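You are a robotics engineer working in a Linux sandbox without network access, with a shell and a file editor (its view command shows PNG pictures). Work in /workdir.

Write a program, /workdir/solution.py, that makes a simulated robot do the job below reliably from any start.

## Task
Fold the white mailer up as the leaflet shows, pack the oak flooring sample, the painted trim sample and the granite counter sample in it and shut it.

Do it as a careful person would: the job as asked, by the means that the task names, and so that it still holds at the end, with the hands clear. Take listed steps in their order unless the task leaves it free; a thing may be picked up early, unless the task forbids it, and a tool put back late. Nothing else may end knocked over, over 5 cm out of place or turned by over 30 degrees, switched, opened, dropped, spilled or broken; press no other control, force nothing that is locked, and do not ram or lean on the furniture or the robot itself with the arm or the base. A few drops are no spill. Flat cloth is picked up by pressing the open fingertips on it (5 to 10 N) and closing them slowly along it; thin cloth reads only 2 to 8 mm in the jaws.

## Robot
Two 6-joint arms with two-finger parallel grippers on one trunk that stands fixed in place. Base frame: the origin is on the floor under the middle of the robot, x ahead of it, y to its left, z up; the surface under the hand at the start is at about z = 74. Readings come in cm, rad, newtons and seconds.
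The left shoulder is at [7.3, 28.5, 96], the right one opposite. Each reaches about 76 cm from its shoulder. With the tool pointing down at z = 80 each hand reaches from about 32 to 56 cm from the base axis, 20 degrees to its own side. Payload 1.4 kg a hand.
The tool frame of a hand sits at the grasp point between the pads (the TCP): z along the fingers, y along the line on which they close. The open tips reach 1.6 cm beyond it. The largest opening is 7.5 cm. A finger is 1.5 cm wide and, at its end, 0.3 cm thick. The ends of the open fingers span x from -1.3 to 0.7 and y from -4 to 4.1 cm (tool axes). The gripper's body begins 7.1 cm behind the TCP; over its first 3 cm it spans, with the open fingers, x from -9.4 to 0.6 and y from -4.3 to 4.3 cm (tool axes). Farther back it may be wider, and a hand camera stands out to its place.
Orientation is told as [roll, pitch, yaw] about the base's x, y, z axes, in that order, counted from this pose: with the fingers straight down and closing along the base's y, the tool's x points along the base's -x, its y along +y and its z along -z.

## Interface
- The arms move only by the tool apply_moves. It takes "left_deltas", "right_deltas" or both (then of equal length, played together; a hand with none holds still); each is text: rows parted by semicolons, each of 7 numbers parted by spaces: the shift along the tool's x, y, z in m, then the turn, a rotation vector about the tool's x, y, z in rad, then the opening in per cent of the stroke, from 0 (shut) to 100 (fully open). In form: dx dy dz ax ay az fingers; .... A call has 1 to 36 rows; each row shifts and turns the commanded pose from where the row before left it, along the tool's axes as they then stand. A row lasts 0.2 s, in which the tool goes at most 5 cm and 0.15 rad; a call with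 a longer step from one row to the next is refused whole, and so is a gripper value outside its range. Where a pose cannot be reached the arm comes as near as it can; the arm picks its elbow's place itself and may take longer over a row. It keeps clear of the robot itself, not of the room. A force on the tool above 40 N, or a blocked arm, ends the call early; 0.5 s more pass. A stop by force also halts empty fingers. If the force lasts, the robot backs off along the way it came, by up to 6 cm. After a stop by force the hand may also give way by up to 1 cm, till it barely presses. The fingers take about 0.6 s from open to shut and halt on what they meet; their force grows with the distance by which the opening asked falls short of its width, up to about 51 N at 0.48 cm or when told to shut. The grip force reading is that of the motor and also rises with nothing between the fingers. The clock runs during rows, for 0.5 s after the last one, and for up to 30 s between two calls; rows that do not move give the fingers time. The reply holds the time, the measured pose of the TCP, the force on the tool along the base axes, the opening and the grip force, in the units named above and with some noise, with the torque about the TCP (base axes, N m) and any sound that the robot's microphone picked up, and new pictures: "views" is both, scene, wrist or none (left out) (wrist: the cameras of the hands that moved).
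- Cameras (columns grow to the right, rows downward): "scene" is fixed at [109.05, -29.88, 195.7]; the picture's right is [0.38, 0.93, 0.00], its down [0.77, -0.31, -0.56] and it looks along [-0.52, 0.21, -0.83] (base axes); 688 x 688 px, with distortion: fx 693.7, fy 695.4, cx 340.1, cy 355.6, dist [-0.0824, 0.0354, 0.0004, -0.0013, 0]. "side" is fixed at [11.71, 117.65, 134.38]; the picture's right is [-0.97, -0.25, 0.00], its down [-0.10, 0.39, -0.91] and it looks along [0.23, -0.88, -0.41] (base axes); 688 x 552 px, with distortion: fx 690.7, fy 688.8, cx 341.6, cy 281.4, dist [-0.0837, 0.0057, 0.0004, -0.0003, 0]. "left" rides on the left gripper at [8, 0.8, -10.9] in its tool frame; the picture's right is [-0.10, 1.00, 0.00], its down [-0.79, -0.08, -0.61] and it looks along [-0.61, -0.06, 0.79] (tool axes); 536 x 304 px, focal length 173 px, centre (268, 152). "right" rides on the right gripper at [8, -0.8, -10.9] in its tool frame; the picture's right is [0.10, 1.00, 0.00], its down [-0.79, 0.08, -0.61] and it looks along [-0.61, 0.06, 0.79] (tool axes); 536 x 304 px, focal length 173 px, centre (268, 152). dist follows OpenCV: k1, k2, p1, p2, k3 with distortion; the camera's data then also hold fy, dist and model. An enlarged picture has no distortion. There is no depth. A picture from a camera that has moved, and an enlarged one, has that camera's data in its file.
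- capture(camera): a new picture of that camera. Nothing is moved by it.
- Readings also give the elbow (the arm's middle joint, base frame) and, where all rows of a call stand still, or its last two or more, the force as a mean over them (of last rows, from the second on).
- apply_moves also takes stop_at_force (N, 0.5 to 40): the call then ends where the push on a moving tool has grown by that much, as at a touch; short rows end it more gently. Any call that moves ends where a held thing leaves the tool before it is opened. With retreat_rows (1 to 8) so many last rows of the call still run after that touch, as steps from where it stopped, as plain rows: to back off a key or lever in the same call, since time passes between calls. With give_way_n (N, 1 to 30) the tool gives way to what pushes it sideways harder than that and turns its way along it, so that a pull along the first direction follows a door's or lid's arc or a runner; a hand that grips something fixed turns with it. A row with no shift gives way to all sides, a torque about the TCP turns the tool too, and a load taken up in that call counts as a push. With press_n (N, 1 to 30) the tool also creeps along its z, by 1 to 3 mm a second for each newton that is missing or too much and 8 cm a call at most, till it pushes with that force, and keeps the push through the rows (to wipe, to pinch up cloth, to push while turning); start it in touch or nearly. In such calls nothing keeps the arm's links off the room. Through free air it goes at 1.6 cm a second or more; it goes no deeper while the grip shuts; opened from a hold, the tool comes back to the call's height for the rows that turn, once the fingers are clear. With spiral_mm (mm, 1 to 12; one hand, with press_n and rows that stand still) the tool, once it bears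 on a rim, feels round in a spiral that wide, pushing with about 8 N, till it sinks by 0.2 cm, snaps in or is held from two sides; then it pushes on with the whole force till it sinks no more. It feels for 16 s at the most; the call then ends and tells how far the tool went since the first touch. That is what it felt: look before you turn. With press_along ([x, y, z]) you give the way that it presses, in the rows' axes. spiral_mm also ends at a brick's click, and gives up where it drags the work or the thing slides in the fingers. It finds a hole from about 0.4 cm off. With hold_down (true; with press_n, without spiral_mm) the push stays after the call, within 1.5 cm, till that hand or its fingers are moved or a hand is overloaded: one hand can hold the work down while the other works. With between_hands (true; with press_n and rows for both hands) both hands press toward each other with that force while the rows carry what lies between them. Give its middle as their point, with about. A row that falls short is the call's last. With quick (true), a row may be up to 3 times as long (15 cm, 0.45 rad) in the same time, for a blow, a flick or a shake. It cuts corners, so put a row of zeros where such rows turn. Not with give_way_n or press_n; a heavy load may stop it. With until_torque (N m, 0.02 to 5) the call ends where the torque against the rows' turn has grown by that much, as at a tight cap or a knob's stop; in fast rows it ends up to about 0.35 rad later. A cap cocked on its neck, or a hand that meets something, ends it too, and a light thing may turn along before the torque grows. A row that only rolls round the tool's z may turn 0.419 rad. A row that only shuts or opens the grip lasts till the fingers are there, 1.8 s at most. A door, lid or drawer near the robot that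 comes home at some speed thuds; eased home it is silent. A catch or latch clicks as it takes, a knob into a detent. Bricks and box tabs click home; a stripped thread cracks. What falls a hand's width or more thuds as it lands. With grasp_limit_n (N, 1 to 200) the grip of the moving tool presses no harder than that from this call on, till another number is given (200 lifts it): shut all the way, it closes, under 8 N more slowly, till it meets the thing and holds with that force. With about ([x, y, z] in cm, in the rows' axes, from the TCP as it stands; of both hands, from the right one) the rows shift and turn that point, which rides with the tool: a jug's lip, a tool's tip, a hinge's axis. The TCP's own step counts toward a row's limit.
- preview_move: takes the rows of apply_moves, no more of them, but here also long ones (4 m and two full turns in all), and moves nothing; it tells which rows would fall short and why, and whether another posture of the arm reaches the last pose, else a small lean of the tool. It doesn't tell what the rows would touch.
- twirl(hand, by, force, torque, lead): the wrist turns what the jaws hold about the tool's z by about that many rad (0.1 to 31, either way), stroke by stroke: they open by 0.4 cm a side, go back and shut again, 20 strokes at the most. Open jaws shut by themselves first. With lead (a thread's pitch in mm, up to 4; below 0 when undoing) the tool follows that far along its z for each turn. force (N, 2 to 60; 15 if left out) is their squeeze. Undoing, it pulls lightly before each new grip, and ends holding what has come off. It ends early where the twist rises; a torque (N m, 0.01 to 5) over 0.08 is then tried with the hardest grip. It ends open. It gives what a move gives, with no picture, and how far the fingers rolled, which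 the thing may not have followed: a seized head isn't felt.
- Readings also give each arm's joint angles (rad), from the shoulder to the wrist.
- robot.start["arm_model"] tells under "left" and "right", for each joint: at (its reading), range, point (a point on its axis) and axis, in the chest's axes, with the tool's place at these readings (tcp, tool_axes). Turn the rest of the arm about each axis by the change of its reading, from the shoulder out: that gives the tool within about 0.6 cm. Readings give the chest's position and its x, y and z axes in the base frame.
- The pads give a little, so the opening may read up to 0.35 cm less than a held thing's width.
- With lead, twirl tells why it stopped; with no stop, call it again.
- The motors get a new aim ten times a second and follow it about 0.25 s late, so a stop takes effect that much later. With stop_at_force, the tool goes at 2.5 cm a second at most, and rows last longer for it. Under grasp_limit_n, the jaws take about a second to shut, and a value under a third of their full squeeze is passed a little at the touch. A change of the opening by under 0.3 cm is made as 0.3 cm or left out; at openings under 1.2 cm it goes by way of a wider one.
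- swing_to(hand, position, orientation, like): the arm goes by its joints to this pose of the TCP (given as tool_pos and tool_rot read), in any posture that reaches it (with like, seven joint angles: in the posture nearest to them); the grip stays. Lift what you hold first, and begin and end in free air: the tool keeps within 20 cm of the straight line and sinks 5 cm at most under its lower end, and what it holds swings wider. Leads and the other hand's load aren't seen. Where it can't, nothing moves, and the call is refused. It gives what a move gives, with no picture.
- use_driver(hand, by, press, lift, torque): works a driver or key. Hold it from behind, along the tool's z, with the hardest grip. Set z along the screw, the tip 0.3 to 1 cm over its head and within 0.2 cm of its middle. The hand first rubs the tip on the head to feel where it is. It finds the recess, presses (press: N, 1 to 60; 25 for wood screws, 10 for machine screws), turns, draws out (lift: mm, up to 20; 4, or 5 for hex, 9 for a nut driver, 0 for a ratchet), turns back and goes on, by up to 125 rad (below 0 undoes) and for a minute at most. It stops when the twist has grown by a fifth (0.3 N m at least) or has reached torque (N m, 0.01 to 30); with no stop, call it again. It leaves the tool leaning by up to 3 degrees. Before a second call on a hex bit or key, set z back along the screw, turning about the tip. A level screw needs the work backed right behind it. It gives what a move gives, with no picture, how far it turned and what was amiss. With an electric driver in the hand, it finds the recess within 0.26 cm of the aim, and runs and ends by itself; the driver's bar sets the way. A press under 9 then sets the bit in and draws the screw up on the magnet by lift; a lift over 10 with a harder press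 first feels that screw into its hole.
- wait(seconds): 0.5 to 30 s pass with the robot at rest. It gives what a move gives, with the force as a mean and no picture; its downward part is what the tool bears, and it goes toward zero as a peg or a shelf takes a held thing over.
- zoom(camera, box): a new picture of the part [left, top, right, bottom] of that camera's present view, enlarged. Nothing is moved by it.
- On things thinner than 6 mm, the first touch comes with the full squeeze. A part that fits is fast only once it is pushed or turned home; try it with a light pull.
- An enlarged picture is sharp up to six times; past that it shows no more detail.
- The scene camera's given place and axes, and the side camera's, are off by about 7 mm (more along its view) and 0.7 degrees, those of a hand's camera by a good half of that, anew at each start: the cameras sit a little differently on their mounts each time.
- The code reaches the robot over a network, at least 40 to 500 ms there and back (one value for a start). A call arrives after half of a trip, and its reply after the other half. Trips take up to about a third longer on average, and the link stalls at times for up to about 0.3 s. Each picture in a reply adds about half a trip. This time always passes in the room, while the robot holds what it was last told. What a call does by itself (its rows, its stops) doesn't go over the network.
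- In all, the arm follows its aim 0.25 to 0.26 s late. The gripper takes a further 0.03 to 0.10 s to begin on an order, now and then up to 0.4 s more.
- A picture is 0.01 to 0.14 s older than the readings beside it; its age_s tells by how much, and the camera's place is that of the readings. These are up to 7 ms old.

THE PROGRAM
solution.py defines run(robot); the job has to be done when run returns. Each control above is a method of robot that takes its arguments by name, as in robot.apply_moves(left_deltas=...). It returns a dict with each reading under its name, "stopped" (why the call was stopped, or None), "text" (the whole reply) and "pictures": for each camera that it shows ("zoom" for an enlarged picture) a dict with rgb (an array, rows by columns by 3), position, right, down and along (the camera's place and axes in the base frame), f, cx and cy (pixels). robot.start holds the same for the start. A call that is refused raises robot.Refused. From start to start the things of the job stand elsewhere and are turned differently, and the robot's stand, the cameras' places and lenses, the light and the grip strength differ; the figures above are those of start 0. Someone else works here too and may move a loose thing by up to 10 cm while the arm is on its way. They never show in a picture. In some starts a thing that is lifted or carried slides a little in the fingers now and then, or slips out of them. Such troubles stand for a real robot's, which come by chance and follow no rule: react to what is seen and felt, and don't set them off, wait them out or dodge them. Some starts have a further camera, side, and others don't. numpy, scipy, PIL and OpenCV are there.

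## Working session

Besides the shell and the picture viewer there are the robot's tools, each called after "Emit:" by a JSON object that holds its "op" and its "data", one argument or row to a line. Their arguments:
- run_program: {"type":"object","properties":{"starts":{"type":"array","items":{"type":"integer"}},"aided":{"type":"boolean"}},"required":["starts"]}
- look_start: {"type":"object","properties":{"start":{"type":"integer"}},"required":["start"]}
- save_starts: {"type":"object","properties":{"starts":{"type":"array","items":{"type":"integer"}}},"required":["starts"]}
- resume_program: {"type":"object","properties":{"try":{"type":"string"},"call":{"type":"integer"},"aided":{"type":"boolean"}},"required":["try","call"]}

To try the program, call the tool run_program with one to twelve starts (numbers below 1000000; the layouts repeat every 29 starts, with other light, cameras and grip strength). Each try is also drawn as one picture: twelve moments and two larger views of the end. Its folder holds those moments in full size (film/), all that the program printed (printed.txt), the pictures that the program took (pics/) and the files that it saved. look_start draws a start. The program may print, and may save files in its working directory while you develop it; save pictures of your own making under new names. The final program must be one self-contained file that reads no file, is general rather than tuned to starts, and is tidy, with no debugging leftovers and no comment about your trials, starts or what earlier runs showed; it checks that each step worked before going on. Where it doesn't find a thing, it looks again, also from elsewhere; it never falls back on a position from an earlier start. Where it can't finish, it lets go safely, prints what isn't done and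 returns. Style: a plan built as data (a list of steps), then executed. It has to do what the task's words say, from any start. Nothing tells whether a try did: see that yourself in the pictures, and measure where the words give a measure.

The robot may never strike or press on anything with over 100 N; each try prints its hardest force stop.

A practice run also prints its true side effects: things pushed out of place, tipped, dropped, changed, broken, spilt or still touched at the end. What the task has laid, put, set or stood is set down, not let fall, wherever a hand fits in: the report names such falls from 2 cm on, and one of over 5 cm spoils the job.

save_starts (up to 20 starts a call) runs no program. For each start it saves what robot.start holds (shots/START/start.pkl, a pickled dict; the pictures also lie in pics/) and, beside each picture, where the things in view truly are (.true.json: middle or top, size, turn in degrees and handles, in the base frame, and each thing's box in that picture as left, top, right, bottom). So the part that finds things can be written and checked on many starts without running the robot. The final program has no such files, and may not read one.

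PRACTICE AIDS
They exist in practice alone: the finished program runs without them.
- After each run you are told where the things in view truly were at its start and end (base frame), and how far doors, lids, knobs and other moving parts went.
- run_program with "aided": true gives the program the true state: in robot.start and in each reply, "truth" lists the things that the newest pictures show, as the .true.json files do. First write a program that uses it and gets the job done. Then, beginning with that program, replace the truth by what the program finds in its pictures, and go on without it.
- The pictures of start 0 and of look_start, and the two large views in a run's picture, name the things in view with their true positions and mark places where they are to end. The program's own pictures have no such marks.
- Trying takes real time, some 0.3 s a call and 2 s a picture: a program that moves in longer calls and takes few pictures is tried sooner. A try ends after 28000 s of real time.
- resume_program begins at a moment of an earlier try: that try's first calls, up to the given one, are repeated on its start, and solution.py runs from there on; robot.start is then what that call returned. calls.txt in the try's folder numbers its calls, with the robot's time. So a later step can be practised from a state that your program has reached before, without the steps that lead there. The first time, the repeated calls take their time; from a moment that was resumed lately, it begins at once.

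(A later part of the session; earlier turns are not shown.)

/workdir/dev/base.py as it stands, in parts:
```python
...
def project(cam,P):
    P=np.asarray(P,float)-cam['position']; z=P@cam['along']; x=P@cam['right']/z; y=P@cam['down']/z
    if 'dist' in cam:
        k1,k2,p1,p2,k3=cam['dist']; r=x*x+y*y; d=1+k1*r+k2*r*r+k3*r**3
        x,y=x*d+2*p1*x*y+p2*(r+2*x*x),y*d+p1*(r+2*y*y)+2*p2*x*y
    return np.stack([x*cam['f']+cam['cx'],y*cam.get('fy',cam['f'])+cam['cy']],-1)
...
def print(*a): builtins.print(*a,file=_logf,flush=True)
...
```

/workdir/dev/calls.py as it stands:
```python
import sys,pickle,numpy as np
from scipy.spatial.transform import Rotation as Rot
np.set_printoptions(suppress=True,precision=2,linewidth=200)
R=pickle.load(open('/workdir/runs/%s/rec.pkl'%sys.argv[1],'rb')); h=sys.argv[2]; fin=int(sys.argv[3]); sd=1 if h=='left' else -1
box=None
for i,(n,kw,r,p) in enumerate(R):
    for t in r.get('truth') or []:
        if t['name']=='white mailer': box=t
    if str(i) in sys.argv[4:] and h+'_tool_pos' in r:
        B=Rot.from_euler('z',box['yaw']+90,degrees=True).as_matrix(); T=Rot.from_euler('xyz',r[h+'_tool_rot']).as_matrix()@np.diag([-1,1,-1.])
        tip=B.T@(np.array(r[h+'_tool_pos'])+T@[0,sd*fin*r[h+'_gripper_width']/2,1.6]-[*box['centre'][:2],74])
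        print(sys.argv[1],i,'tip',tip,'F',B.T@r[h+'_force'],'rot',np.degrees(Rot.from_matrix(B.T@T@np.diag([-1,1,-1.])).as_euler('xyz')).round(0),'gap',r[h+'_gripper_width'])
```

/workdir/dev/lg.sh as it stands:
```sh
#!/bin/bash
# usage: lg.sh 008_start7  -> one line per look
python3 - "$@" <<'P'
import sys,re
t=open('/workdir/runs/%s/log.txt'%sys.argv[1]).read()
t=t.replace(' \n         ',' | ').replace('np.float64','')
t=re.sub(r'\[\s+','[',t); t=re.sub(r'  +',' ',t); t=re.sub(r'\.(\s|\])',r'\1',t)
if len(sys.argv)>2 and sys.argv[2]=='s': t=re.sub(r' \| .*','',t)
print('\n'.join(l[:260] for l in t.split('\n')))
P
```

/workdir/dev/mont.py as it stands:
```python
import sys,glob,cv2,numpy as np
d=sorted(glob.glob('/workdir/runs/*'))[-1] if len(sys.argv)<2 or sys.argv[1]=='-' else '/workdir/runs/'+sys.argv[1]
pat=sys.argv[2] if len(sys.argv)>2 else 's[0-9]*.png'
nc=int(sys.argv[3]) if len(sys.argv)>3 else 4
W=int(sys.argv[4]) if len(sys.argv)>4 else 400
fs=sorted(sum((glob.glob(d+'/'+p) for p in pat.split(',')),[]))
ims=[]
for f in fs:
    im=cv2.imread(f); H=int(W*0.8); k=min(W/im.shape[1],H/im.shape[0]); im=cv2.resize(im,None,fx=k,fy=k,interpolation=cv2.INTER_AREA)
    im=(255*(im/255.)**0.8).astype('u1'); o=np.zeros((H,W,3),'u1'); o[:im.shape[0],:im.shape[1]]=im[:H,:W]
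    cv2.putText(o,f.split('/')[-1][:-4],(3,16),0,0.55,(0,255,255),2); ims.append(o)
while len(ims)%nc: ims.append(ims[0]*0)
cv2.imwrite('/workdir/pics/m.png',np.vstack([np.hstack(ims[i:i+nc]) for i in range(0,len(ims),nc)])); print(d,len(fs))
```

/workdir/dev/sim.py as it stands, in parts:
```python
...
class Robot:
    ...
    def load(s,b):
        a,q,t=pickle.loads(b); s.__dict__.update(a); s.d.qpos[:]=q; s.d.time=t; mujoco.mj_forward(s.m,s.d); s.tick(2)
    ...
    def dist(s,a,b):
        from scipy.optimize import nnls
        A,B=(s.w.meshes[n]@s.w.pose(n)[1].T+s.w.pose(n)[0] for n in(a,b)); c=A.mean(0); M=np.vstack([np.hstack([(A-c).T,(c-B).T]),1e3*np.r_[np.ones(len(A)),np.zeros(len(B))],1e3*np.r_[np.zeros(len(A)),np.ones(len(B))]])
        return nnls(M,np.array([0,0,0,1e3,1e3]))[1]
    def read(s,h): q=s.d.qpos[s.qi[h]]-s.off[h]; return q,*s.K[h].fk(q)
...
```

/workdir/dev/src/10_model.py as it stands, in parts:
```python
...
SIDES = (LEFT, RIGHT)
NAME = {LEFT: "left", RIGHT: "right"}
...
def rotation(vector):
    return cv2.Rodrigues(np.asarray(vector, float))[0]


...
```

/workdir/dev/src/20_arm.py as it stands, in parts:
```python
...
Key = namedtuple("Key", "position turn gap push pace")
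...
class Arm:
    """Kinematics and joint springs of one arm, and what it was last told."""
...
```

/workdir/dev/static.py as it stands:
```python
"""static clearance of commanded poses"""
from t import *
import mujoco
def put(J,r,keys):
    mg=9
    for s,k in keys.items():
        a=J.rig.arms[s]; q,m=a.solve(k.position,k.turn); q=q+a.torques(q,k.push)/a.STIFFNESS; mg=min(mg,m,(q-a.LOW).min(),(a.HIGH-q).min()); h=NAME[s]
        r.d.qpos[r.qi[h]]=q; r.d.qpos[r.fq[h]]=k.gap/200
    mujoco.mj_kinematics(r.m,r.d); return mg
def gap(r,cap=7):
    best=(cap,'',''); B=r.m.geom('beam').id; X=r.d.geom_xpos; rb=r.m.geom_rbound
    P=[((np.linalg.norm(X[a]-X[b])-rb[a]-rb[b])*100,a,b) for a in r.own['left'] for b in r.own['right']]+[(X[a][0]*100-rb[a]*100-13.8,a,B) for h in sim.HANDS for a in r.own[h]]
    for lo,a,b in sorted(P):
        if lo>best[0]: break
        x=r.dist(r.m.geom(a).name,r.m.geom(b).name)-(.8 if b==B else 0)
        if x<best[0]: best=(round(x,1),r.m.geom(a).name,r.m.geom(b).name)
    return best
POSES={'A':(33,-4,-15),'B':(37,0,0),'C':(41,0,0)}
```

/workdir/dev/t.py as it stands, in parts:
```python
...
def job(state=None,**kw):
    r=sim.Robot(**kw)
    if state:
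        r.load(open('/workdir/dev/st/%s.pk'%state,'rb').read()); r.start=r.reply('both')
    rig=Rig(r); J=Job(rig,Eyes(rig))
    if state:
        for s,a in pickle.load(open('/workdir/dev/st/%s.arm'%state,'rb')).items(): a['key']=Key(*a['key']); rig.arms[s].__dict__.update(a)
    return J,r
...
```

```bash
cd /workdir && python3 - <<'E'
import pickle,glob
for f in sorted(glob.glob('runs/01[345]_*/rec.pkl')):
    R=pickle.load(open(f,'rb'))
    for i,(n,kw,r,p) in enumerate(R):
        t=r.get('text','')
        L=[l for l in t.split('\n') if 'would meet' in l or 'leant' in l]
        if L and n=='apply_moves': print(f[5:-8],i,[l[:330] for l in L])
E
cat dev/kin.py | head -40; python3 - <<'E'
import pickle
P=pickle.load(open('/workdir/runs/009_start3/prev.pkl','rb')); print(type(P),len(P)); print(str(P[0])[:1500])
E
```

```text
013_start7 86 ['left hand out of reach, approached as far as the arm can: row 16 (row 16: the arm would meet the other arm; short by 0.6 cm and 0.087 rad)']
013_start7 88 ['right hand out of reach, approached as far as the arm can: row 5 (row 5: the arm would meet the other arm; short by 2.3 cm and 0.035 rad)']
013_start7 90 ['right hand out of reach, approached as far as the arm can: row 1 (row 1: the arm would meet the other arm; short by 3.7 cm and 0.017 rad)']
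014_start24 54 ['left hand out of reach, approached as far as the arm can: row 14 (row 14: the arm would meet the other arm; short by 0.4 cm and 0.0 rad)', 'the left forearm leant on something, up to 8 N']
014_start24 55 ['left hand out of reach, approached as far as the arm can: row 1 (row 1: the arm would meet the other arm; short by 1.0 cm and 0.017 rad)', 'the right forearm leant on something, up to 8 N']
014_start24 56 ['left hand out of reach, approached as far as the arm can: row 1 (row 1: the arm would meet the other arm; short by 4.0 cm and 0.017 rad)', 'the left forearm leant on something, up to 10 N']
014_start24 57 ["right hand out of reach, approached as far as the arm can: row 10 (row 10: the arm would meet the robot's body; short by 1.6 cm and 0.0 rad)"]
014_start9 33 ['left hand out of reach, approached as far as the arm can: row 7 (row 7: the arm would meet the other arm; short by 0.5 cm and 0.0 rad)']
014_start9 34 ['left hand out of reach, approached as far as the arm can: row 1 (row 1: the arm would meet the other arm; short by 0.9 cm and 0.017 rad)']
014_start9 35 ['left hand out of reach, approached as far as the arm can: row 1 (row 1: the arm would meet the other arm; short by 3.7 cm and 0.017 rad)']
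014_start9 36 ["right hand out of reach, approached as far as the arm can: row 11 (row 11: the arm would meet the robot's body; short by 1.5 cm and 0.0 rad)"]
015_start17 9 ['left hand out of reach, approached as far as the arm can: row 8 (row 8: the arm would meet the other arm; short by 1.6 cm and 0.052 rad)']
015_start24 10 ['left hand out of reach, approached as far as the arm can: row 9 (row 9: the arm would meet the other arm; short by 0.6 cm and 0.0 rad)']
015_start25 20 ['left hand out of reach, approached as far as the arm can: row 2 (row 2: the arm would meet the other arm; short by 1.7 cm and 0.0 rad)']
015_start4 11 ['left hand out of reach, approached as far as the arm can: row 10 (row 10: the arm would meet the other arm; short by 0.5 cm and 0.0 rad)']
015_start7 10 ['left hand out of reach, approached as far as the arm can: row 17 (row 17: the arm would meet the other arm; short by 0.3 cm and 0.017 rad)']
015_start9 7 ['left hand out of reach, approached as far as the arm can: row 12 (row 12: the arm would meet the other arm; short by 0.8 cm and 0.087 rad)', 'right hand out of reach, approached as far as the arm can: row 12 (row 12: the arm would meet the other arm; short by 1.1 cm and 0.0 rad)']
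import numpy as np
UP=np.array([0.,0.,1.])
class Kin:
    """Joints: azimuth, shoulder, elbow, wrist pitch, wrist yaw, roll (right-arm signs for both arms)."""
    L1,L2,BEND,L3,TOOL=26.4,25.224,0.2402,7.41,np.array([4.43,0.,16.61])
    def __init__(s,side):
        s.side=side; s.base=np.array([6.,30.*side,96.])
        s.lo=np.array([-2.58,-1.535,.035,-1.535,-1.535,-2.059]); s.hi=np.array([2.58,2.059,3.054,1.535,1.535,2.059])
    def of_reading(s,q):
        m=-s.side; return np.array([m*q[0],q[1],q[3],q[4],m*(q[5]-np.pi/2),m*q[6]])
    def chain(s,q):
        e=np.array([np.cos(q[0]),np.sin(q[0]),0]); n=np.array([-e[1],e[0],0])
        d=lambda a:np.sin(a)*e+np.cos(a)*UP
        p2=s.base+2*e; p3=p2+s.L1*d(q[1]); p4=p3+s.L2*d(q[1]+q[2]-s.BEND); f=q[1]+q[2]+q[3]; w=p4+s.L3*d(f); a5=d(f+np.pi/2)
        z=np.cos(q[4])*d(f)+np.sin(q[4])*np.cross(a5,d(f)); x=np.cos(q[5])*a5+np.sin(q[5])*np.cross(z,a5)
        R=np.column_stack([x,np.cross(z,x),z])
        return w+R@s.TOOL,R,np.array([s.base,p2,p3,p4,w,w]),np.array([UP,n,n,n,a5,z])
    def fk(s,q): return s.chain(q)[:2]
    def jac(s,q,point):
        _,_,P,A=s.chain(q); return np.vstack([np.cross(A,point-P).T,A.T])
    def ik(s,p,R):
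        w=p-R@s.TOOL-s.base; az=np.arctan2(w[1],w[0]); e=np.array([np.cos(az),np.sin(az),0]); n=np.array([-e[1],e[0],0]); z=R[:,2]
        q5=-np.arcsin(np.clip(z@n,-1,1)); f=np.arctan2(z@e,z[2])%(2*np.pi); a5=np.cos(f)*e-np.sin(f)*UP
        q6=np.arctan2(R[:,0]@np.cross(z,a5),R[:,0]@a5)
        r=w@e-2-s.L3*np.sin(f); h=w[2]-s.L3*np.cos(f); D=np.hypot(r,h)
        c=(D*D-s.L1**2-s.L2**2)/(2*s.L1*s.L2); b=np.arccos(np.clip(c,-1,1))
        q2=np.arctan2(r,h)-np.arctan2(s.L2*np.sin(b),s.L1+s.L2*np.cos(b)); q3=b+s.BEND
        q=np.array([az,q2,q3,f-q2-q3,q5,q6])
        return q,min((q-s.lo).min(),(s.hi-q).min(),(s.L1+s.L2-D)/10)
<class 'list'> 110
('right', [(array([ 36., -16.,  84.]), array([[-0.93259876,  0.33436911,  0.13585597],
       [ 0.34829584,  0.93246236,  0.0959373 ],
       [-0.09460211,  0.13678908, -0.98607261]]), 100.0), (array([ 36., -16.,  84.]), array([[-0.74042882,  0.60503522,  0.29274143],
       [ 0.65866889,  0.7399035 ,  0.136741  ],
       [-0.13386729,  0.29406665, -0.94636375]]), 100.0), (array([ 25.15      , -18.16075212,  82.19460413]), array([[-0.74042882,  0.60503522,  0.29274143],
       [ 0.65866889,  0.7399035 ,  0.136741  ],
       [-0.13386729,  0.29406665, -0.94636375]]), 100.0), (array([ 24.53939394, -18.28235289,  82.09300176]), array([[-0.74042882,  0.60503522,  0.29274143],
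       [ 0.65866889,  0.7399035 ,  0.136741  ],
       [-0.13386729,  0.29406665, -0.94636375]]), 100.0), (array([ 23.92878788, -18.40395366,  81.9913994 ]), array([[-0.74042882,  0.60503522,  0.29274143],
       [ 0.65866889,  0.7399035 ,  0.136741  ],
       [-0.13386729,  0.29406665, -0.94636375]]), 100.0), (array([ 23.31818182, -18.52555443,  81.88979703]), array([[-0.74042882,  0.60503522,  0.29274143],
       [ 0.65866889,  0.7399035 ,  0.136741  ],
       [-0.13386729,  0.29406665, -0.94636375]]), 100.0), (array([ 22.70757576, -18.64715519,  81.78819467]), array([[-0.74042882,  0.60503522,  0.29274143],
       [ 0.65866889,  0.7399035 ,  0.136741  ],
       [-0.13386729,  0.29406665, -0.94636375]]), 100.0), (array([ 22.0969697 , -18.76875596,  81.6865923 ]), array([[-0.74042882,  0.60503522,  0.292741
```

```bash
cd /workdir/dev && cat > coll.py <<'E'
"""gap in my model along the commanded rows of recorded runs, up to the first refusal"""
from static import *
import re
J,r=job(box=(80,0,0),samples={})
def allgap(r):
    X=r.d.geom_xpos; rb=r.m.geom_rbound; out=[]
    G={h:[r.m.geom(g).id for g in r.w.meshes if g[0]==h[0] and r.m.geom(g).contype[0] in(2,4) and g[1:] not in('sh','ppad','npad')] for h in sim.HANDS}
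    for a in G['left']:
        for b in G['right']:
            if (np.linalg.norm(X[a]-X[b])-rb[a]-rb[b])*100<8: out.append((round(r.dist(r.m.geom(a).name,r.m.geom(b).name),1),r.m.geom(a).name,r.m.geom(b).name))
    return sorted(out)[:3]
for f in sys.argv[1:]:
    R=pickle.load(open('/workdir/runs/%s/rec.pkl'%f,'rb')); A={s:Arm(s,R[0][2]) for s in SIDES}; T={s:A[s].told for s in SIDES}; G={s:7.5 for s in SIDES}; low=(99,)
    for i,(n,kw,rep,p) in enumerate(R):
        if n!='apply_moves': continue
        rows={s:np.array([x.split() for x in kw[NAME[s]+'_deltas'].split(';')],float) for s in SIDES if kw.get(NAME[s]+'_deltas')}
        m=re.search(r'\(row (\d+): the arm would meet',rep['text']); bad=int(m[1]) if m else 99
        for k in range(len(next(iter(rows.values())))):
            for s,v in rows.items(): T[s]=(T[s][0]+T[s][1]@v[k,:3]*100,T[s][1]@rotation(v[k,3:6])); G[s]=v[k,6]*.075
            if k+1>bad: break
            put(J,r,{s:Key(*T[s],G[s],np.zeros(3),1) for s in SIDES}); g=allgap(r)
            if k+1>=bad-1: print(f,i,'row',k+1,'BAD' if k+1==bad else 'ok ',g)
            elif g and g[0]<low: low=(*g[0],i,k)
        if m: break
    print('   least passed',low)
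E
python3 coll.py 013_start7 013_start9 014_start24 014_start9 015_start17 015_start24 015_start25 015_start4 015_start7 015_start9 2>&1 | sed 's/np.float64//g'
```

```text
013_start7 86 row 15 ok  [(1.3, 'lnbase', 'rrail'), (1.8, 'lnweb', 'rrail'), (1.9, 'lnblade', 'rrail')]
013_start7 86 row 16 BAD [(1.4, 'lnbase', 'rrail'), (1.4, 'lrail', 'rrail'), (2.1, 'lnblade', 'rrail')]
   least passed (1.0, 'lnblade', 'rrail', 86, 11)
   least passed (3.2, 'lpbase', 'rw1', 11, 21)
014_start24 54 row 13 ok  [(3.8, 'lnblade', 'rrail'), (3.9, 'lnweb', 'rrail'), (4.2, 'lnbase', 'rbarrel')]
014_start24 54 row 14 BAD [(3.8, 'lnblade', 'rrail'), (4.2, 'lnbase', 'rbarrel'), (4.2, 'lnbase', 'rw4')]
   least passed (2.7, 'lnblade', 'rrail', 27, 3)
014_start9 33 row 6 ok  [(2.0, 'lnweb', 'rrail'), (2.4, 'lnblade', 'rrail'), (3.1, 'lnbase', 'rrail')]
014_start9 33 row 7 BAD [(1.7, 'lnweb', 'rrail'), (2.0, 'lnblade', 'rrail'), (2.7, 'lnbase', 'rbarrel')]
   least passed (2.4, 'lnweb', 'rrail', 33, 4)
015_start17 9 row 7 ok  [(7.3, 'lpbase', 'rw2'), (7.3, 'lpblade', 'rrail'), (7.3, 'lpweb', 'rrail')]
015_start17 9 row 8 BAD [(5.4, 'lpbase', 'rw2'), (6.1, 'lpblade', 'rrail'), (6.1, 'lpweb', 'rw2')]
   least passed (4.3, 'lrail', 'rrail', 7, 8)
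015_start24 10 row 8 ok  [(7.5, 'lpbase', 'rw2'), (8.0, 'lpblade', 'rrail'), (8.0, 'lpweb', 'rw2')]
015_start24 10 row 9 BAD [(7.6, 'lpbase', 'rw2'), (7.9, 'lrail', 'rfore'), (8.0, 'lpbase', 'rfore')]
   least passed (5.4, 'lrail', 'rrail', 7, 8)
015_start25 20 row 1 ok  [(5.8, 'lpbase', 'rfore'), (5.8, 'lrail', 'rfore'), (6.6, 'lpweb', 'rfore')]
015_start25 20 row 2 BAD [(8.1, 'lrail', 'rfore'), (8.3, 'lpbase', 'rfore'), (9.2, 'lpweb', 'rfore')]
   least passed (3.7, 'lrail', 'rrail', 7, 7)
015_start4 11 row 9 ok  [(1.3, 'lpbase', 'rw2'), (1.4, 'lpbase', 'rw3'), (1.5, 'lpweb', 'rw2')]
015_start4 11 row 10 BAD [(1.0, 'lpbase', 'rw3'), (1.3, 'lpbase', 'rw2'), (1.3, 'lpweb', 'rw2')]
   least passed (1.4, 'lpbase', 'rw2', 11, 7)
015_start7 10 row 16 ok  [(5.6, 'lpbase', 'rw3'), (5.8, 'lpbase', 'rw1'), (6.2, 'lpweb', 'rw3')]
015_start7 10 row 17 BAD [(5.3, 'lpbase', 'rw3'), (5.5, 'lpbase', 'rw1'), (6.0, 'lpweb', 'rw3')]
   least passed (4.3, 'lpbase', 'rw2', 9, 7)
015_start9 7 row 11 ok  [(7.5, 'lpbase', 'rcam'), (7.9, 'lpweb', 'rcam'), (8.0, 'lrail', 'rcam')]
015_start9 7 row 12 BAD [(8.9, 'lpbase', 'rcam'), (9.3, 'lpbase', 'rmast'), (9.3, 'lpweb', 'rcam')]
   least passed (4.3, 'lrail', 'rrail', 7, 8)
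```

```bash
cd /workdir && ls runs/015_start25/pics | tail -8; python3 - <<'E'
import cv2,numpy as np,glob,pickle
a=cv2.imread(sorted(glob.glob('runs/015_start25/film/*'))[-1]); b=cv2.imread(sorted(glob.glob('runs/015_start9/film/*'))[-1]); print(a.shape,b.shape)
h=max(a.shape[0],b.shape[0]); f=lambda im:cv2.resize((255*(im/255.)**.6).astype('u1'),None,fx=800/im.shape[0],fy=800/im.shape[0],interpolation=cv2.INTER_CUBIC)
cv2.imwrite('pics/m.png',np.hstack([f(a),f(b)]))
R=pickle.load(open('runs/015_start25/rec.pkl','rb')); print(R[20][2]['text'][:1500]); print(R[20][1])
E
```

```text
021_left.json
021_left.png
022_right.json
022_right.png
023_zoom.json
023_zoom.png
025_zoom.json
025_zoom.png
(400, 640, 3) (400, 640, 3)
t: 34.0
left_tool_pos: [32.31, 8.76, 85.19]
left_tool_rot: [0.204, -0.014, -1.646]
left_force: [-1.0, 1.2, 0.0]
left_wrist_torque: [-0.01, 0.03, -0.06]
left_gripper_width: 4.84
left_gripper_force: 0.0
left_joint angles: [0.838, 0.33, 0.0, 1.983, 0.668, 1.702, -0.817]
left_elbow: [13.11, 22.2, 121.01]
left hand out of reach, approached as far as the arm can: row 2 (row 2: the arm would meet the other arm; short by 1.7 cm and 0.0 rad)
right_tool_pos: [44.09, 6.48, 75.21]
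right_tool_rot: [0.682, -0.194, 0.536]
right_force: [1.3, -0.5, 21.7]
right_wrist_torque: [0.06, 0.1, 0.03]
right_gripper_width: 0.0
right_gripper_force: 42.8
right_joint angles: [0.564, 1.3, 0.0, 0.798, 0.829, 0.894, 0.035]
right_elbow: [29.2, -15.41, 103.09]
left joints allow a turn about the tool's z of: [1.222, -2.967]
chest position: [-0.02, -0.02, 95.99]
chest axes: [[1.0, 0.0, 0.0003], [0.0, 1.0, 0.0001], [-0.0003, -0.0001, 1.0]]
{'left_deltas': '-0.00000 -0.00000 -0.00000 0.00000 -0.00000 -0.00000 64.1;-0.00460 -0.03391 -0.00186 0.00052 0.01200 -0.00304 64.1;-0.00347 -0.02638 -0.00454 -0.01034 0.00048 -0.00097 64.1;0.00207 -0.00713 0.02484 0.01268 0.01548 0.00338 64.1;-0.00008 -0.00423 0.01965 -0.00000 0.00000 0.00000 64.1;-0.00007 -0.00423 0.01964 -0.00000 0.00000 0.00000 64.1'}
```

View /workdir/pics/m.png

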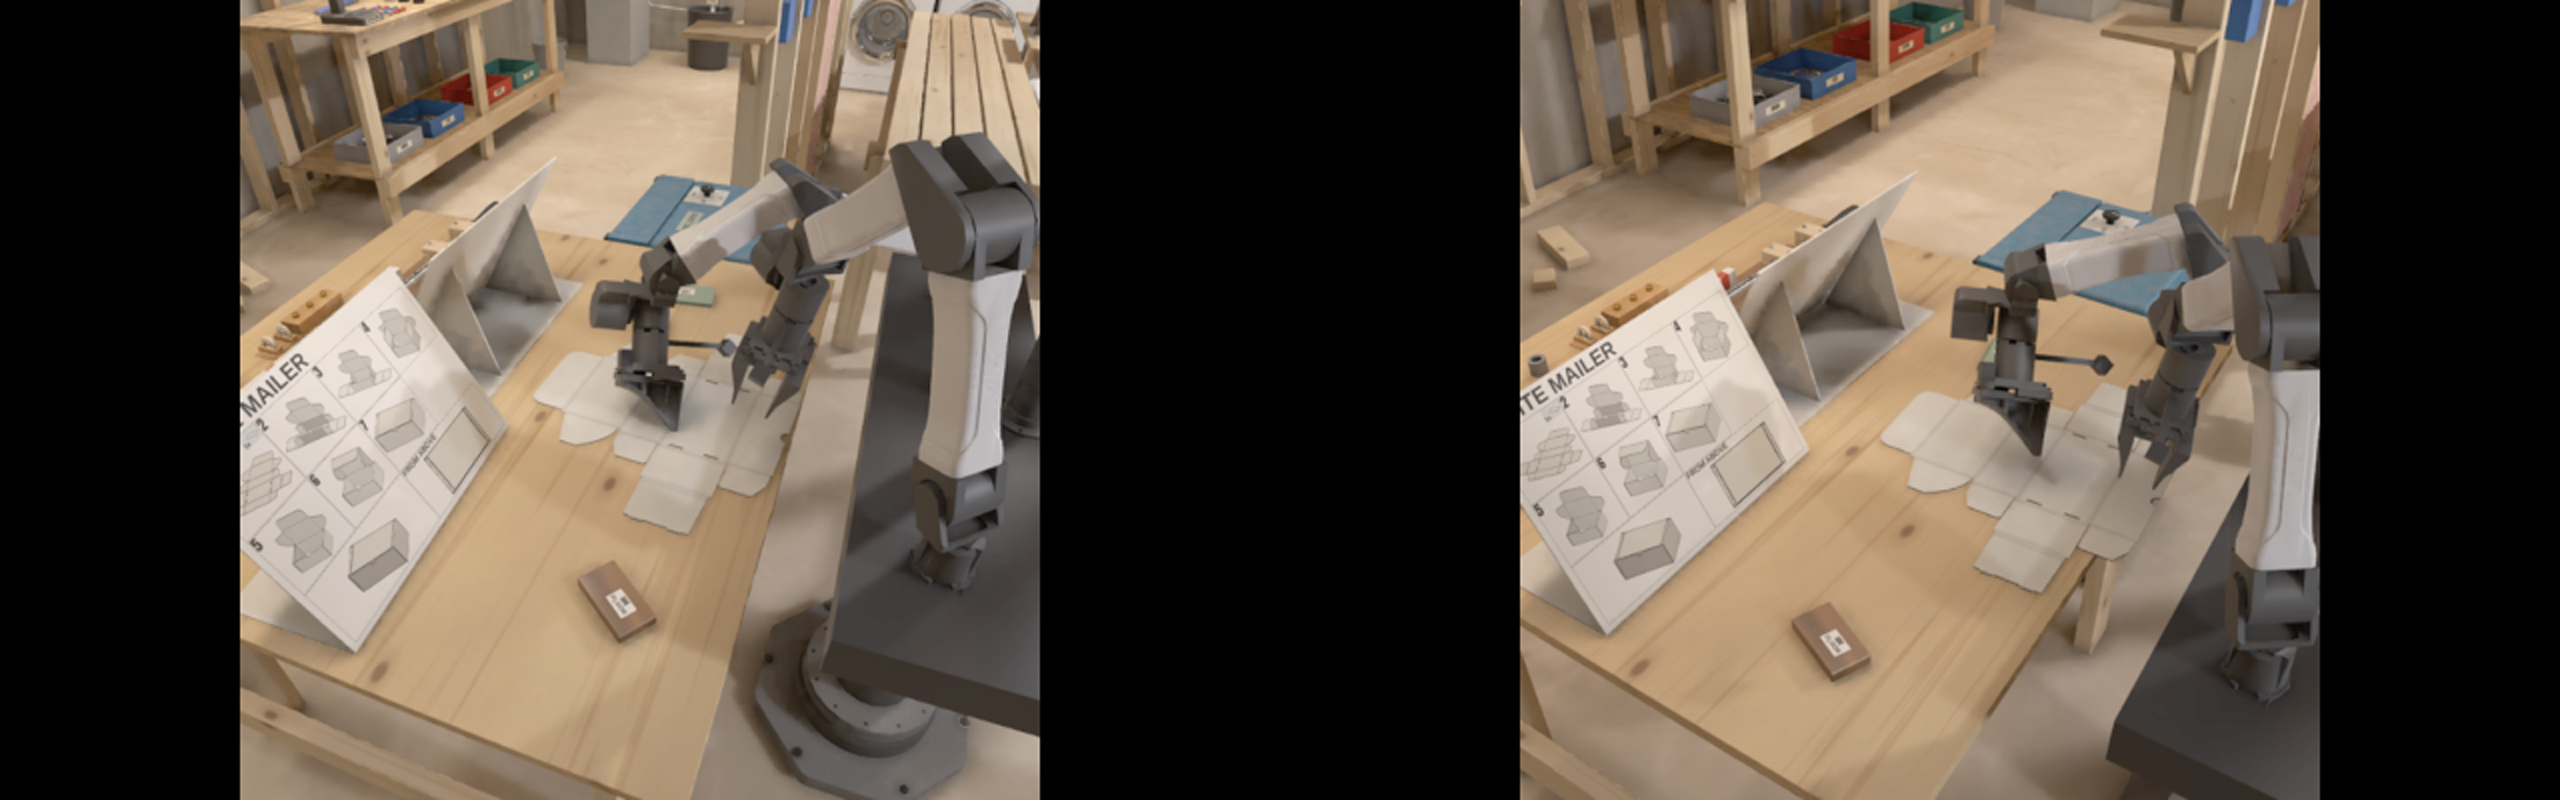

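```bash
cd /workdir/dev && cat rectall.py rectbase.py | head -60; sed -n 1,200p base.py | grep -n "def project" -A14
```

```text
import json,pickle,cv2,numpy as np,sys
sys.path.insert(0,'dev')
exec(open('dev/base.py').read().split('def Rz')[0])
ims=[]
for s in range(29):
    d=pickle.load(open(f'shots/{s}/start.pkl','rb')); cam=d['pictures']['scene']
    m=[t for t in json.load(open(f'shots/{s}/pics/000_scene.true.json'))['things'] if t['name']=='white mailer'][0]
    a=np.radians(m['yaw']+90); c=m['centre']; S=3
    X,Y=np.meshgrid(np.arange(45,-25,-1/S),np.arange(50,-50,-1/S),indexing='ij')
    P=np.stack([c[0]+X*np.cos(a)-Y*np.sin(a),c[1]+X*np.sin(a)+Y*np.cos(a),X*0+74.1],-1)
    uv=project(cam,P).astype('f4'); o=cv2.remap(cam['rgb'][...,::-1],uv[...,0],uv[...,1],cv2.INTER_LINEAR)
    o=cv2.convertScaleAbs(o,alpha=1.3); cv2.putText(o,str(s),(3,16),0,0.6,(0,255,255),2); ims.append(o)
ims.append(ims[0]*0)
cv2.imwrite('pics/m.png',np.vstack([np.hstack(ims[i:i+6]) for i in range(0,30,6)]))
import json,pickle,cv2,numpy as np,sys
exec(open('dev/base.py').read().split('def Rz')[0])
ims=[]
for s in map(int,sys.argv[1:]):
    d=pickle.load(open(f'shots/{s}/start.pkl','rb')); S=4.5
    X,Y=np.meshgrid(np.arange(85,10,-1/S),np.arange(45,-55,-1/S),indexing='ij'); P=np.stack([X,Y,X*0+74.1],-1); best=None
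    for c in('left','right','side','scene'):
        cam=d['pictures'][c]; uv=project(cam,P).astype('f4'); o=cv2.remap(cam['rgb'][...,::-1],uv[...,0],uv[...,1],cv2.INTER_LINEAR).astype('f4')+1
        t=(np.log(o[...,0]/o[...,2])<-.72)&(o[...,2]>95)&((P-cam['position'])@cam['along']>0)
        if best is None: best=o; n=t*1
        else: n=n+t
    o=best.astype('u1'); o[...,1]=np.where(n>=2,200,np.where(n==1,o[...,1]//2+90,o[...,1])); o[...,2]=np.where(n>=2,60,o[...,2])
    cv2.putText(o,str(s),(3,16),0,0.6,(0,255,255),2)
    for x in(20,40,60,70): cv2.line(o,(0,int((85-x)*S)),(999,int((85-x)*S)),(255,0,0),1); cv2.putText(o,str(x),(0,int((85-x)*S)),0,.4,(255,0,0))
    for y in(20,0,-20): cv2.line(o,(int((45-y)*S),0),(int((45-y)*S),999),(255,0,0),1)
    ims.append(o)
while len(ims)%4: ims.append(ims[0]*0)
cv2.imwrite('pics/m.png',np.vstack([np.hstack(ims[i:i+4]) for i in range(0,len(ims),4)]))
40:def project(cam,P):
41-    P=np.asarray(P,float)-cam['position']; z=P@cam['along']; x=P@cam['right']/z; y=P@cam['down']/z
42-    if 'dist' in cam:
43-        k1,k2,p1,p2,k3=cam['dist']; r=x*x+y*y; d=1+k1*r+k2*r*r+k3*r**3
44-        x,y=x*d+2*p1*x*y+p2*(r+2*x*x),y*d+p1*(r+2*y*y)+2*p2*x*y
45-    return np.stack([x*cam['f']+cam['cx'],y*cam.get('fy',cam['f'])+cam['cy']],-1)
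46-def zoom_at(robot,name,P,rad):
47-    cam=robot.start['pictures'][name]; u,v=project(cam,P); r=rad*cam['f']/np.linalg.norm(np.array(P)-cam['position'])
48-    H,W=cam['rgb'].shape[:2]
49-    return robot.zoom(camera=name,box=[int(max(0,u-r)),int(max(0,v-r*H/W)),int(min(W,u+r)),int(min(H,v+r*H/W))])
50-def Rz(a): return rv([0,0,a])
51-def frame(z,y):
52-    z=np.array(z,float); z/=np.linalg.norm(z); y=np.array(y,float); y-=z*(y@z); y/=np.linalg.norm(y)
53-    return np.column_stack([np.cross(y,z),y,z])
54-class Box:
```

```bash
cd /workdir && cat > dev/edges.py <<'E'
import json,pickle,cv2,numpy as np,sys
exec(open('dev/base.py').read().split('def Rz')[0])
ims=[]
for s in range(29):
    d=pickle.load(open(f'shots/{s}/start.pkl','rb')); S=4
    m=[t for t in json.load(open(f'shots/{s}/pics/000_scene.true.json'))['things'] if t['name']=='white mailer'][0]
    xs=np.arange(10,42,1/S); X,Y=np.meshgrid(xs,np.arange(50,-55,-1/S),indexing='ij'); P=np.stack([X,Y,X*0+74],-1); out=[]; tot=0
    for c,cam in d['pictures'].items():
        uv=project(cam,P).astype('f4'); o=cv2.remap(cam['rgb'],uv[...,0],uv[...,1],cv2.INTER_LINEAR).astype('f4')+1
        f=cv2.GaussianBlur(o[...,0]-o[...,2],(0,0),1); ok=(o.sum(-1)>3.5)&((P-cam['position'])@cam['along']>0)
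        g=np.clip(f[4:]-f[:-4],0,25)*(ok[4:]&ok[:-4]); p=g.mean(1); out.append('%s %.1f(%.0f)'%(c[:2],xs[2+p.argmax()],p.max())); tot=tot+p
    e=xs[2+tot.argmax()]; print(s,np.round(m['centre'][:2],1),'%.0f'%((m['yaw']+270)%360-180),'edge',e,'d %.1f'%(m['centre'][0]-e),*out)
E
python3 dev/edges.py
```

```text
0 [ 31.9 -15.1] 21 edge 21.5 d 10.4 sc 20.8(9) ri 19.8(11) le 21.2(8) si 18.5(19)
1 [27.4 -9. ] 24 edge 15.75 d 11.6 sc 14.2(10) ri 37.2(3) le 15.5(5) si 16.0(18)
2 [28.7 -6.6] 4 edge 15.75 d 12.9 sc 15.5(11) ri 15.2(5) le 16.0(5) si 16.0(21)
3 [29.7  3.5] -2 edge 15.5 d 14.2 sc 15.0(25) ri 34.2(5) le 41.0(6) si 16.0(15)
4 [31.4 -7.4] -7 edge 25.5 d 5.9 sc 20.0(12) ri 38.5(4) le 24.5(3) si 25.5(11)
5 [41.1 -4.9] -19 edge 31.0 d 10.1 sc 19.2(12) ri 31.0(9) le 30.8(12) si 32.5(13)
6 [46.6 -1.5] -35 edge 26.75 d 19.9 sc 26.5(13) ri 25.2(6) le 26.0(4) si 20.0(16)
7 [36.2 -7.3] -5 edge 21.75 d 14.5 sc 16.5(16) ri 38.2(2) le 21.0(13) si 27.5(11)
8 [27.7  2.4] -28 edge 17.5 d 10.2 sc 12.5(11) ri 16.2(5) le 25.0(4) si 17.5(18)
9 [42.3 -3.1] 8 edge 31.0 d 11.3 sc 32.0(12) ri 31.5(5) le 31.0(7) si 20.2(14)
10 [ 38.4 -13.7] 2 edge 26.0 d 12.4 sc 14.5(17) ri 26.8(11) le 25.8(11) si 26.2(15)
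11 [42.4 -3.4] -11 edge 31.0 d 11.4 sc 15.2(14) ri 18.2(5) le 29.5(9) si 31.2(11)
12 [43.  -4.9] 18 edge 30.75 d 12.2 sc 31.8(15) ri 31.5(9) le 31.0(11) si 18.5(20)
13 [39.1 -1. ] -37 edge 23.5 d 15.6 sc 23.8(16) ri 35.2(2) le 21.0(9) si 23.2(13)
14 [41.3 10.7] -11 edge 31.25 d 10.0 sc 31.8(10) ri 18.5(4) le 29.2(7) si 14.2(15)
15 [ 27.5 -10.3] -26 edge 15.25 d 12.2 sc 15.5(17) ri 40.2(3) le 29.8(3) si 14.2(12)
16 [44.5  0.8] -13 edge 31.25 d 13.2 sc 31.2(18) ri 30.2(10) le 31.2(9) si 31.5(19)
17 [42.9 -3.2] 2 edge 26.5 d 16.4 sc 26.8(15) ri 26.0(9) le 26.8(6) si 26.5(12)
18 [ 44.2 -13.9] -6 edge 31.5 d 12.7 sc 33.5(12) ri 31.2(15) le 31.8(7) si 32.0(18)
19 [ 36.2 -24.5] -47 edge 14.75 d 21.5 sc 14.8(9) ri 15.8(5) le 21.8(2) si 10.8(3)
20 [46.   8.7] 11 edge 31.75 d 14.2 sc 13.5(15) ri 30.8(13) le 31.0(8) si 32.0(18)
21 [42.6 -1.4] -4 edge 24.75 d 17.9 sc 15.0(22) ri 26.0(13) le 25.0(16) si 26.8(16)
22 [42.2  9.3] -19 edge 25.75 d 16.5 sc 25.5(15) ri 26.0(9) le 24.2(4) si 20.0(19)
23 [42.8 -4.4] -17 edge 31.5 d 11.3 sc 15.2(16) ri 30.8(6) le 30.2(10) si 16.0(20)
24 [41.   3.7] -1 edge 26.75 d 14.2 sc 18.2(22) ri 23.8(5) le 17.8(6) si 26.5(24)
25 [39.4  3.9] -9 edge 27.5 d 11.9 sc 17.2(17) ri 24.8(6) le 26.5(7) si 27.8(13)
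26 [38.7  8.5] -15 edge 20.25 d 18.5 sc 22.0(13) ri 20.5(5) le 20.0(11) si 25.0(14)
27 [33.1  4.4] 10 edge 16.5 d 16.6 sc 16.5(13) ri 38.5(4) le 20.2(4) si 26.0(10)
28 [34.7 -6.1] -25 edge 22.25 d 12.5 sc 22.5(18) ri 30.8(2) le 22.0(8) si 21.2(17)
```

```bash
cd /workdir && dev/lg.sh 013_start9 | sed -n '20,80p' | cut -c1-220; python3 dev/mont.py 013_start9 's2[2-9].png,s3*.png' 4 440
```

```text
12 inner lifted t93 [41.2 -0.9 -1 ] tilt 0 lbe=88 liw=19 | l tip [0.4 17.2 9.4] gap 5.02 F [-1 -0 -1] r tip [-0.2 -3.1 -0 ] gap 0.00 F [2 -0 21]
== fold_back_ear [-1] call 49
13 ear lifted t104 [41.2 -0.9 -1 ] tilt 0 lbe=88 liw=19 rbe=33 | l tip [2.6 4.9 -0 ] gap 0.00 F [-0 1 22] r tip [8.4 -7.4 7.9] gap 5.02 F [-4 -2 -2]
14 ear folded t111 [41.2 -0.9 -1 ] tilt 0 lbe=88 liw=19 rbe=89 | l tip [2.6 4.9 -0 ] gap 0.00 F [-0 1 22] r tip [8.6 -8.7 8.8] gap 0.00 F [-2 1 -2]
== lift_inner_wall [-1] call 56
15 inner lifted t123 [41.3 -0.8 -1 ] tilt 0 lbe=88 liw=19 rbe=89 riw=19 | l tip [-0.3 3.2 -0 ] gap 0.00 F [0 2 22] r tip [0.2 -16.9 9.5] gap 4.97 F [0 -0 -1]
== raise_back_wall [] call 63
16 over ear t130 [41.3 -0.8 -1 ] tilt 0 lbe=88 liw=19 rbe=89 riw=19 | l tip [8.5 9.4 7.6] gap 4.05 F [-10 5 -0] r tip [-1.6 -13.5 0.3] gap 0.00 F [1 1 14]
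17 back half t135 [41.1 -0.7 -1 ] tilt 0 bw=41 lbe=89 liw=19 rbe=89 riw=19 | l tip [6.6 9.2 3.8] gap 0.19 F [5 -3 1] r tip [-1.4 -13.6 0.3] gap 0.00 F [1 -1 14]
18 over ear t139 [41.1 -0.7 -1 ] tilt 0 bw=41 lbe=89 liw=19 rbe=89 riw=19 | l tip [6.5 9.2 3.8] gap 0.19 F [2 0 3] r tip [6 -8.8 9.6] gap 4.00 F [-3 -1 0]
19 both t142 [40.9 -1.1 -1 ] tilt 0 bw=41 lbe=88 liw=19 rbe=91 riw=19 | l tip [6.7 9.3 3.8] gap 0.22 F [3 -1 2] r tip [6 -8.6 3.5] gap 0.22 F [-3 0 1]
20 left off t144 [41 -1.1 -2 ] tilt 0 bw=41 lbe=88 liw=19 rbe=91 riw=19 | l tip [1.3 9.2 8.8] gap 4.02 F [4 -1 -3] r tip [6 -8.7 3.6] gap 0.19 F [-2 -1 1]
21 back held t147 [41.3 -1.3 -4 ] tilt 0 bw=89 lbe=88 liw=19 rbe=88 riw=19 | l tip [0.7 9.5 8.7] gap 4.02 F [1 -0 -1] r tip [3 -8.5 3.1] gap 0.19 F [0 1 8]
== roll_side [1] call 82
22 outer up t158 [41.2 -1.3 -4 ] tilt 0 bw=89 lbe=89 low=84 lwt=8 liw=32 rbe=89 riw=19 | l tip [1.1 7.2 12.3] gap 0.00 F [3 -0 -1] r tip [3.1 -8.5 3.1] gap 0.19 F [-0 -0 7]
23 inner down t160 [41.6 -1.4 -6 ] tilt 0 bw=89 lbe=90 low=90 lwt=14 liw=118 rbe=87 riw=19 | l tip [1.5 7.8 4.5] gap 4.02 F [-4 4 3] r tip [3 -8.5 3.1] gap 0.19 F [-2 1 8]
24 pinched t163 [41.5 -1.5 -5 ] tilt 0 bw=89 lbe=90 low=90 lwt=53 liw=126 rbe=88 riw=19 | l tip [1.7 9.1 4.1] gap 0.92 F [-1 3 2] r tip [2.9 -8.5 3.1] gap 0.19 F [-1 0 8]
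== release_back_ear [] call 91
25 ear let go t166 [41.6 -1.7 -5 ] tilt 1 bw=89 lbe=90 low=90 lwt=56 liw=124 rbe=87 riw=19 | l tip [1.5 9.3 4 ] gap 0.81 F [1 1 3] r tip [-1.3 -8.8 6 ] gap 2.00 F [3 2 -3]
== roll_side [-1] call 95
26 outer up t177 [41.7 -1.7 -4 ] tilt 1 bw=89 lbe=90 low=90 lwt=57 liw=123 rbe=89 row=86 rwt=9 riw=34 | l tip [1.6 9.2 4 ] gap 0.81 F [-0 1 2] r tip [0.7 -7.2 12 ] gap 0.00 F [-2 -2 1]
27 inner down t180 [41.7 -1.7 -4 ] tilt 1 bw=89 lbe=90 low=90 lwt=57 liw=123 rbe=89 row=89 rwt=14 riw=130 | l tip [1.6 9.3 4 ] gap 0.81 F [-1 1 2] r tip [2 -7.4 4.3] gap 3.97 F [1 1 1]
28 pinched t182 [41.3 -1.8 -6 ] tilt 0 bw=89 lbe=90 low=90 lwt=57 liw=123 rbe=90 row=90 rwt=55 riw=124 | l tip [1.6 9.4 4.1] gap 0.81 F [0 -1 2] r tip [1.9 -8.4 3.9] gap 0.81 F [-1 -3 0]

/workdir/runs/013_start9 7
```

View /workdir/pics/m.png

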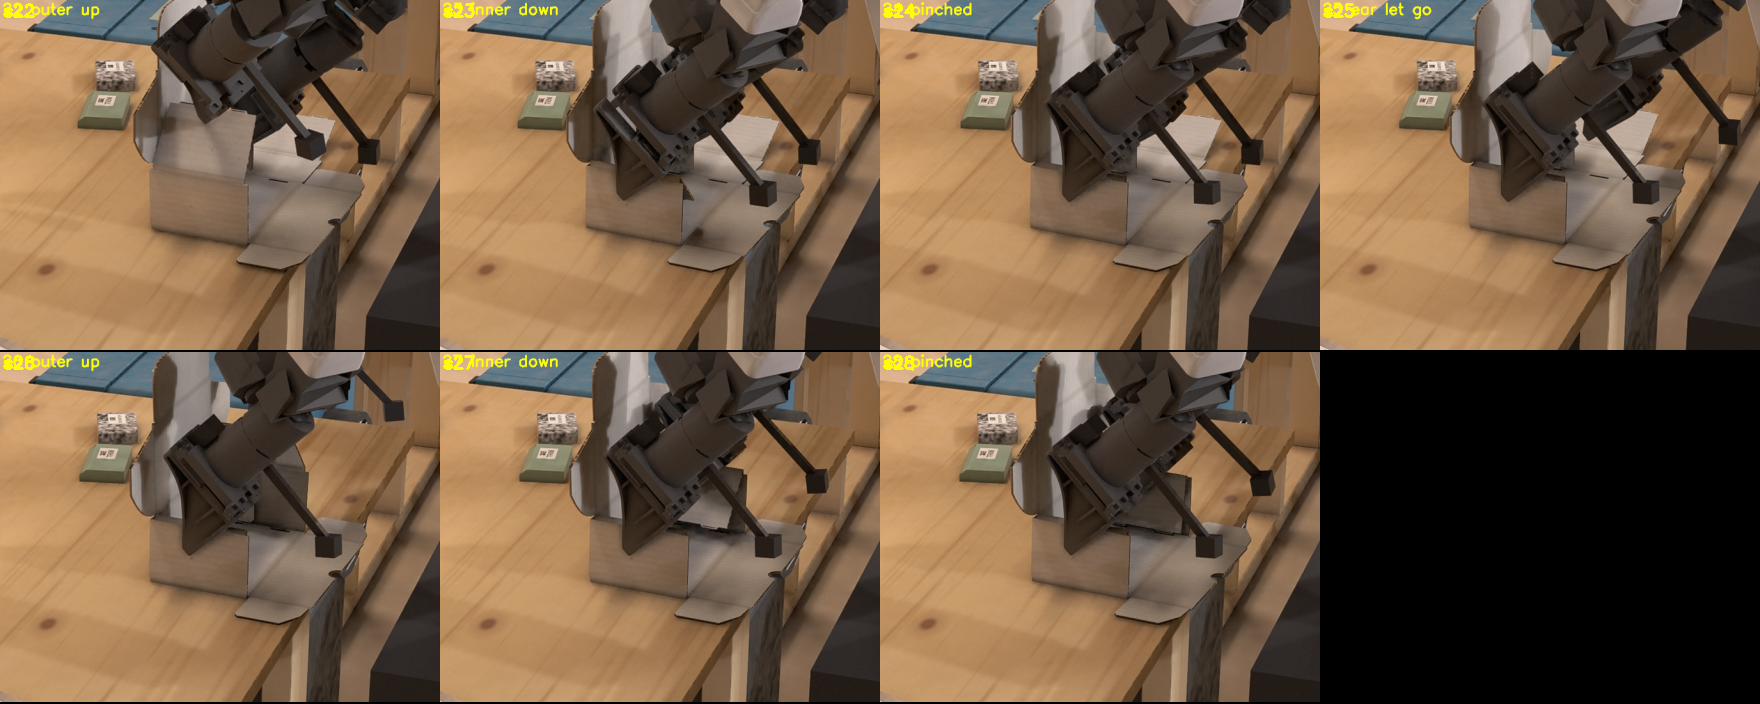

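```bash
cd /workdir && for s in 9 7 24; do python3 dev/calls.py 013_start$s left -1 7 8 9 10 11 12; done; grep -n "def fold_front_wall" -A14 runs/013_start9/solution.py; grep -n "def lift_edge" -A24 runs/013_start9/solution.py; python3 dev/mont.py 013_start9 's0[1-3].png' 3 600
```

```text
013_start9 8 tip [-13.88   5.13   2.27] F [ 0.57 -0.92  1.5 ] rot [  7.  -7. -91.] gap 7.48
013_start9 9 tip [-14.18   5.37  -0.45] F [ 0.88 -0.63  1.9 ] rot [  6.  -7. -90.] gap 7.48
013_start9 10 tip [-11.8    5.32   0.  ] F [-5.9   0.21 -1.1 ] rot [  7.  -8. -90.] gap 7.51
013_start9 11 tip [-7.87  4.6   9.5 ] F [ 3.28 -4.44 -0.8 ] rot [  6.  -9. -87.] gap 7.48
013_start7 8 tip [-13.98   5.15   2.42] F [1.39 0.22 1.5 ] rot [  6.  -7. -91.] gap 7.5
013_start7 9 tip [-13.9    5.01   0.22] F [ 1.31 -0.09  5.5 ] rot [  6.  -8. -90.] gap 7.5
013_start7 10 tip [-12.24   4.15   0.53] F [-6.03  1.98  0.6 ] rot [  7.  -8. -87.] gap 7.5
013_start7 11 tip [-7.69  4.28  9.81] F [-1.26  1.04 -0.3 ] rot [  6.  -9. -87.] gap 7.5
013_start24 8 tip [-13.85   4.9    2.6 ] F [-0.2  1.3  2.1] rot [  6.  -8. -90.] gap 7.5
013_start24 9 tip [-13.92   5.12   0.06] F [-0.3 -1.4  4.4] rot [  6.  -8. -90.] gap 7.48
013_start24 10 tip [-12.7    4.97   0.3 ] F [-3.49 -0.28 -1.4 ] rot [  6.  -7. -86.] gap 7.5
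013_start24 11 tip [-8.51  4.93  9.79] F [ 4.7  -2.68 -1.3 ] rot [  6.  -9. -86.] gap 7.5
466:    def fold_front_wall(self):
467-        hold = self.press_keys(RIGHT, (3.7, 2.5), tool(-45, 25, 18), 20)
468-        self.lift_edge(LEFT, (-12.46, 5), X, 7.06, tool(-90, 8, -6), -1, hold, FULL_GAP)
469-        self.eyes.look('front lifted')
470-        turn, hinge = tool(-90, 30, 0), vec(-5.4, 6.5, 0.15)
471-        self.move(LEFT, self.key(LEFT, hinge + (-7.7, 0, 8), turn), self.key(LEFT, hinge + (-7.7, 0, 1.5), turn, pace=2),
472-                  *self.crease(LEFT, hinge, -X, Z, 5, turn, 35, 168, 4.0, 3, 2), self.key(LEFT, hinge + (0, 0, 10), turn))
473-        self.eyes.look('front folded')
474-
475-    def fold_front_ear(self, side):
476-        wall = self.eyes.angle["front wall"]
477-
478-        def on_wall(angle, height, gap, **more):
479-            at = vec(-5.4 - height * cos(angle), 5.5, 0.15 + height * sin(angle))
480-            return self.key(-side, at, tool(-90, 35, angle - 90), gap, **more)
367:    def lift_edge(self, side, edge, inward, width, turn, finger, hold, gap=5):
368-        """Presses a pad against a flat flap's edge and takes it up, while the other hand holds the blank."""
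369-        edge = vec(*edge, 0)
370-
371-        def key(at, **more):
372-            return self.key(side, at, turn, gap, finger, **more)
373-
374-        self.reach({side: key(edge - 1.5 * inward + 2.5 * Z), -side: hold[0]})
375-        self.rig.move({side: [key(edge - 1.5 * inward - 0.2 * Z, pace=1.3), key(edge - 1.5 * inward, push=-4 * Z)],
376-                       -side: hold[1:]})
377-        self.move(side, key(edge, push=-4 * Z, pace=0.8), key(edge, push=4 * inward - 3 * Z),
378-                  key(edge, push=8 * inward - 2 * Z))
379-        hinge = self.tip(side, finger) + width * inward
380-        keys = []
381-        for angle in (4, 10, 18, 28, 38, 50, 62):
382-            ray, onward = sin(angle) * Z - cos(angle) * inward, cos(angle) * Z + sin(angle) * inward
383-            keys.append(key(hinge + width * ray, push=-7 * ray + min(2.2, angle / 5) * onward, pace=0.6))
384-        top = hinge + width * ray
385-        self.move(side, *keys, key(top), key(top + 0.5 * inward + 2.5 * Z, pace=1.5))
386-
387-    def crease(self, side, hinge, flat, normal, radius, turn, start, end, dwell, force, overlap=0):
388-        """Keys that push a flap round its hinge with the shut fingers, keep it there and let it come back.
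389-
390-        While the flap is too low for the tips to get under it, its edge lies `overlap` up the fingers.
391-        """
/workdir/runs/013_start9 3
```

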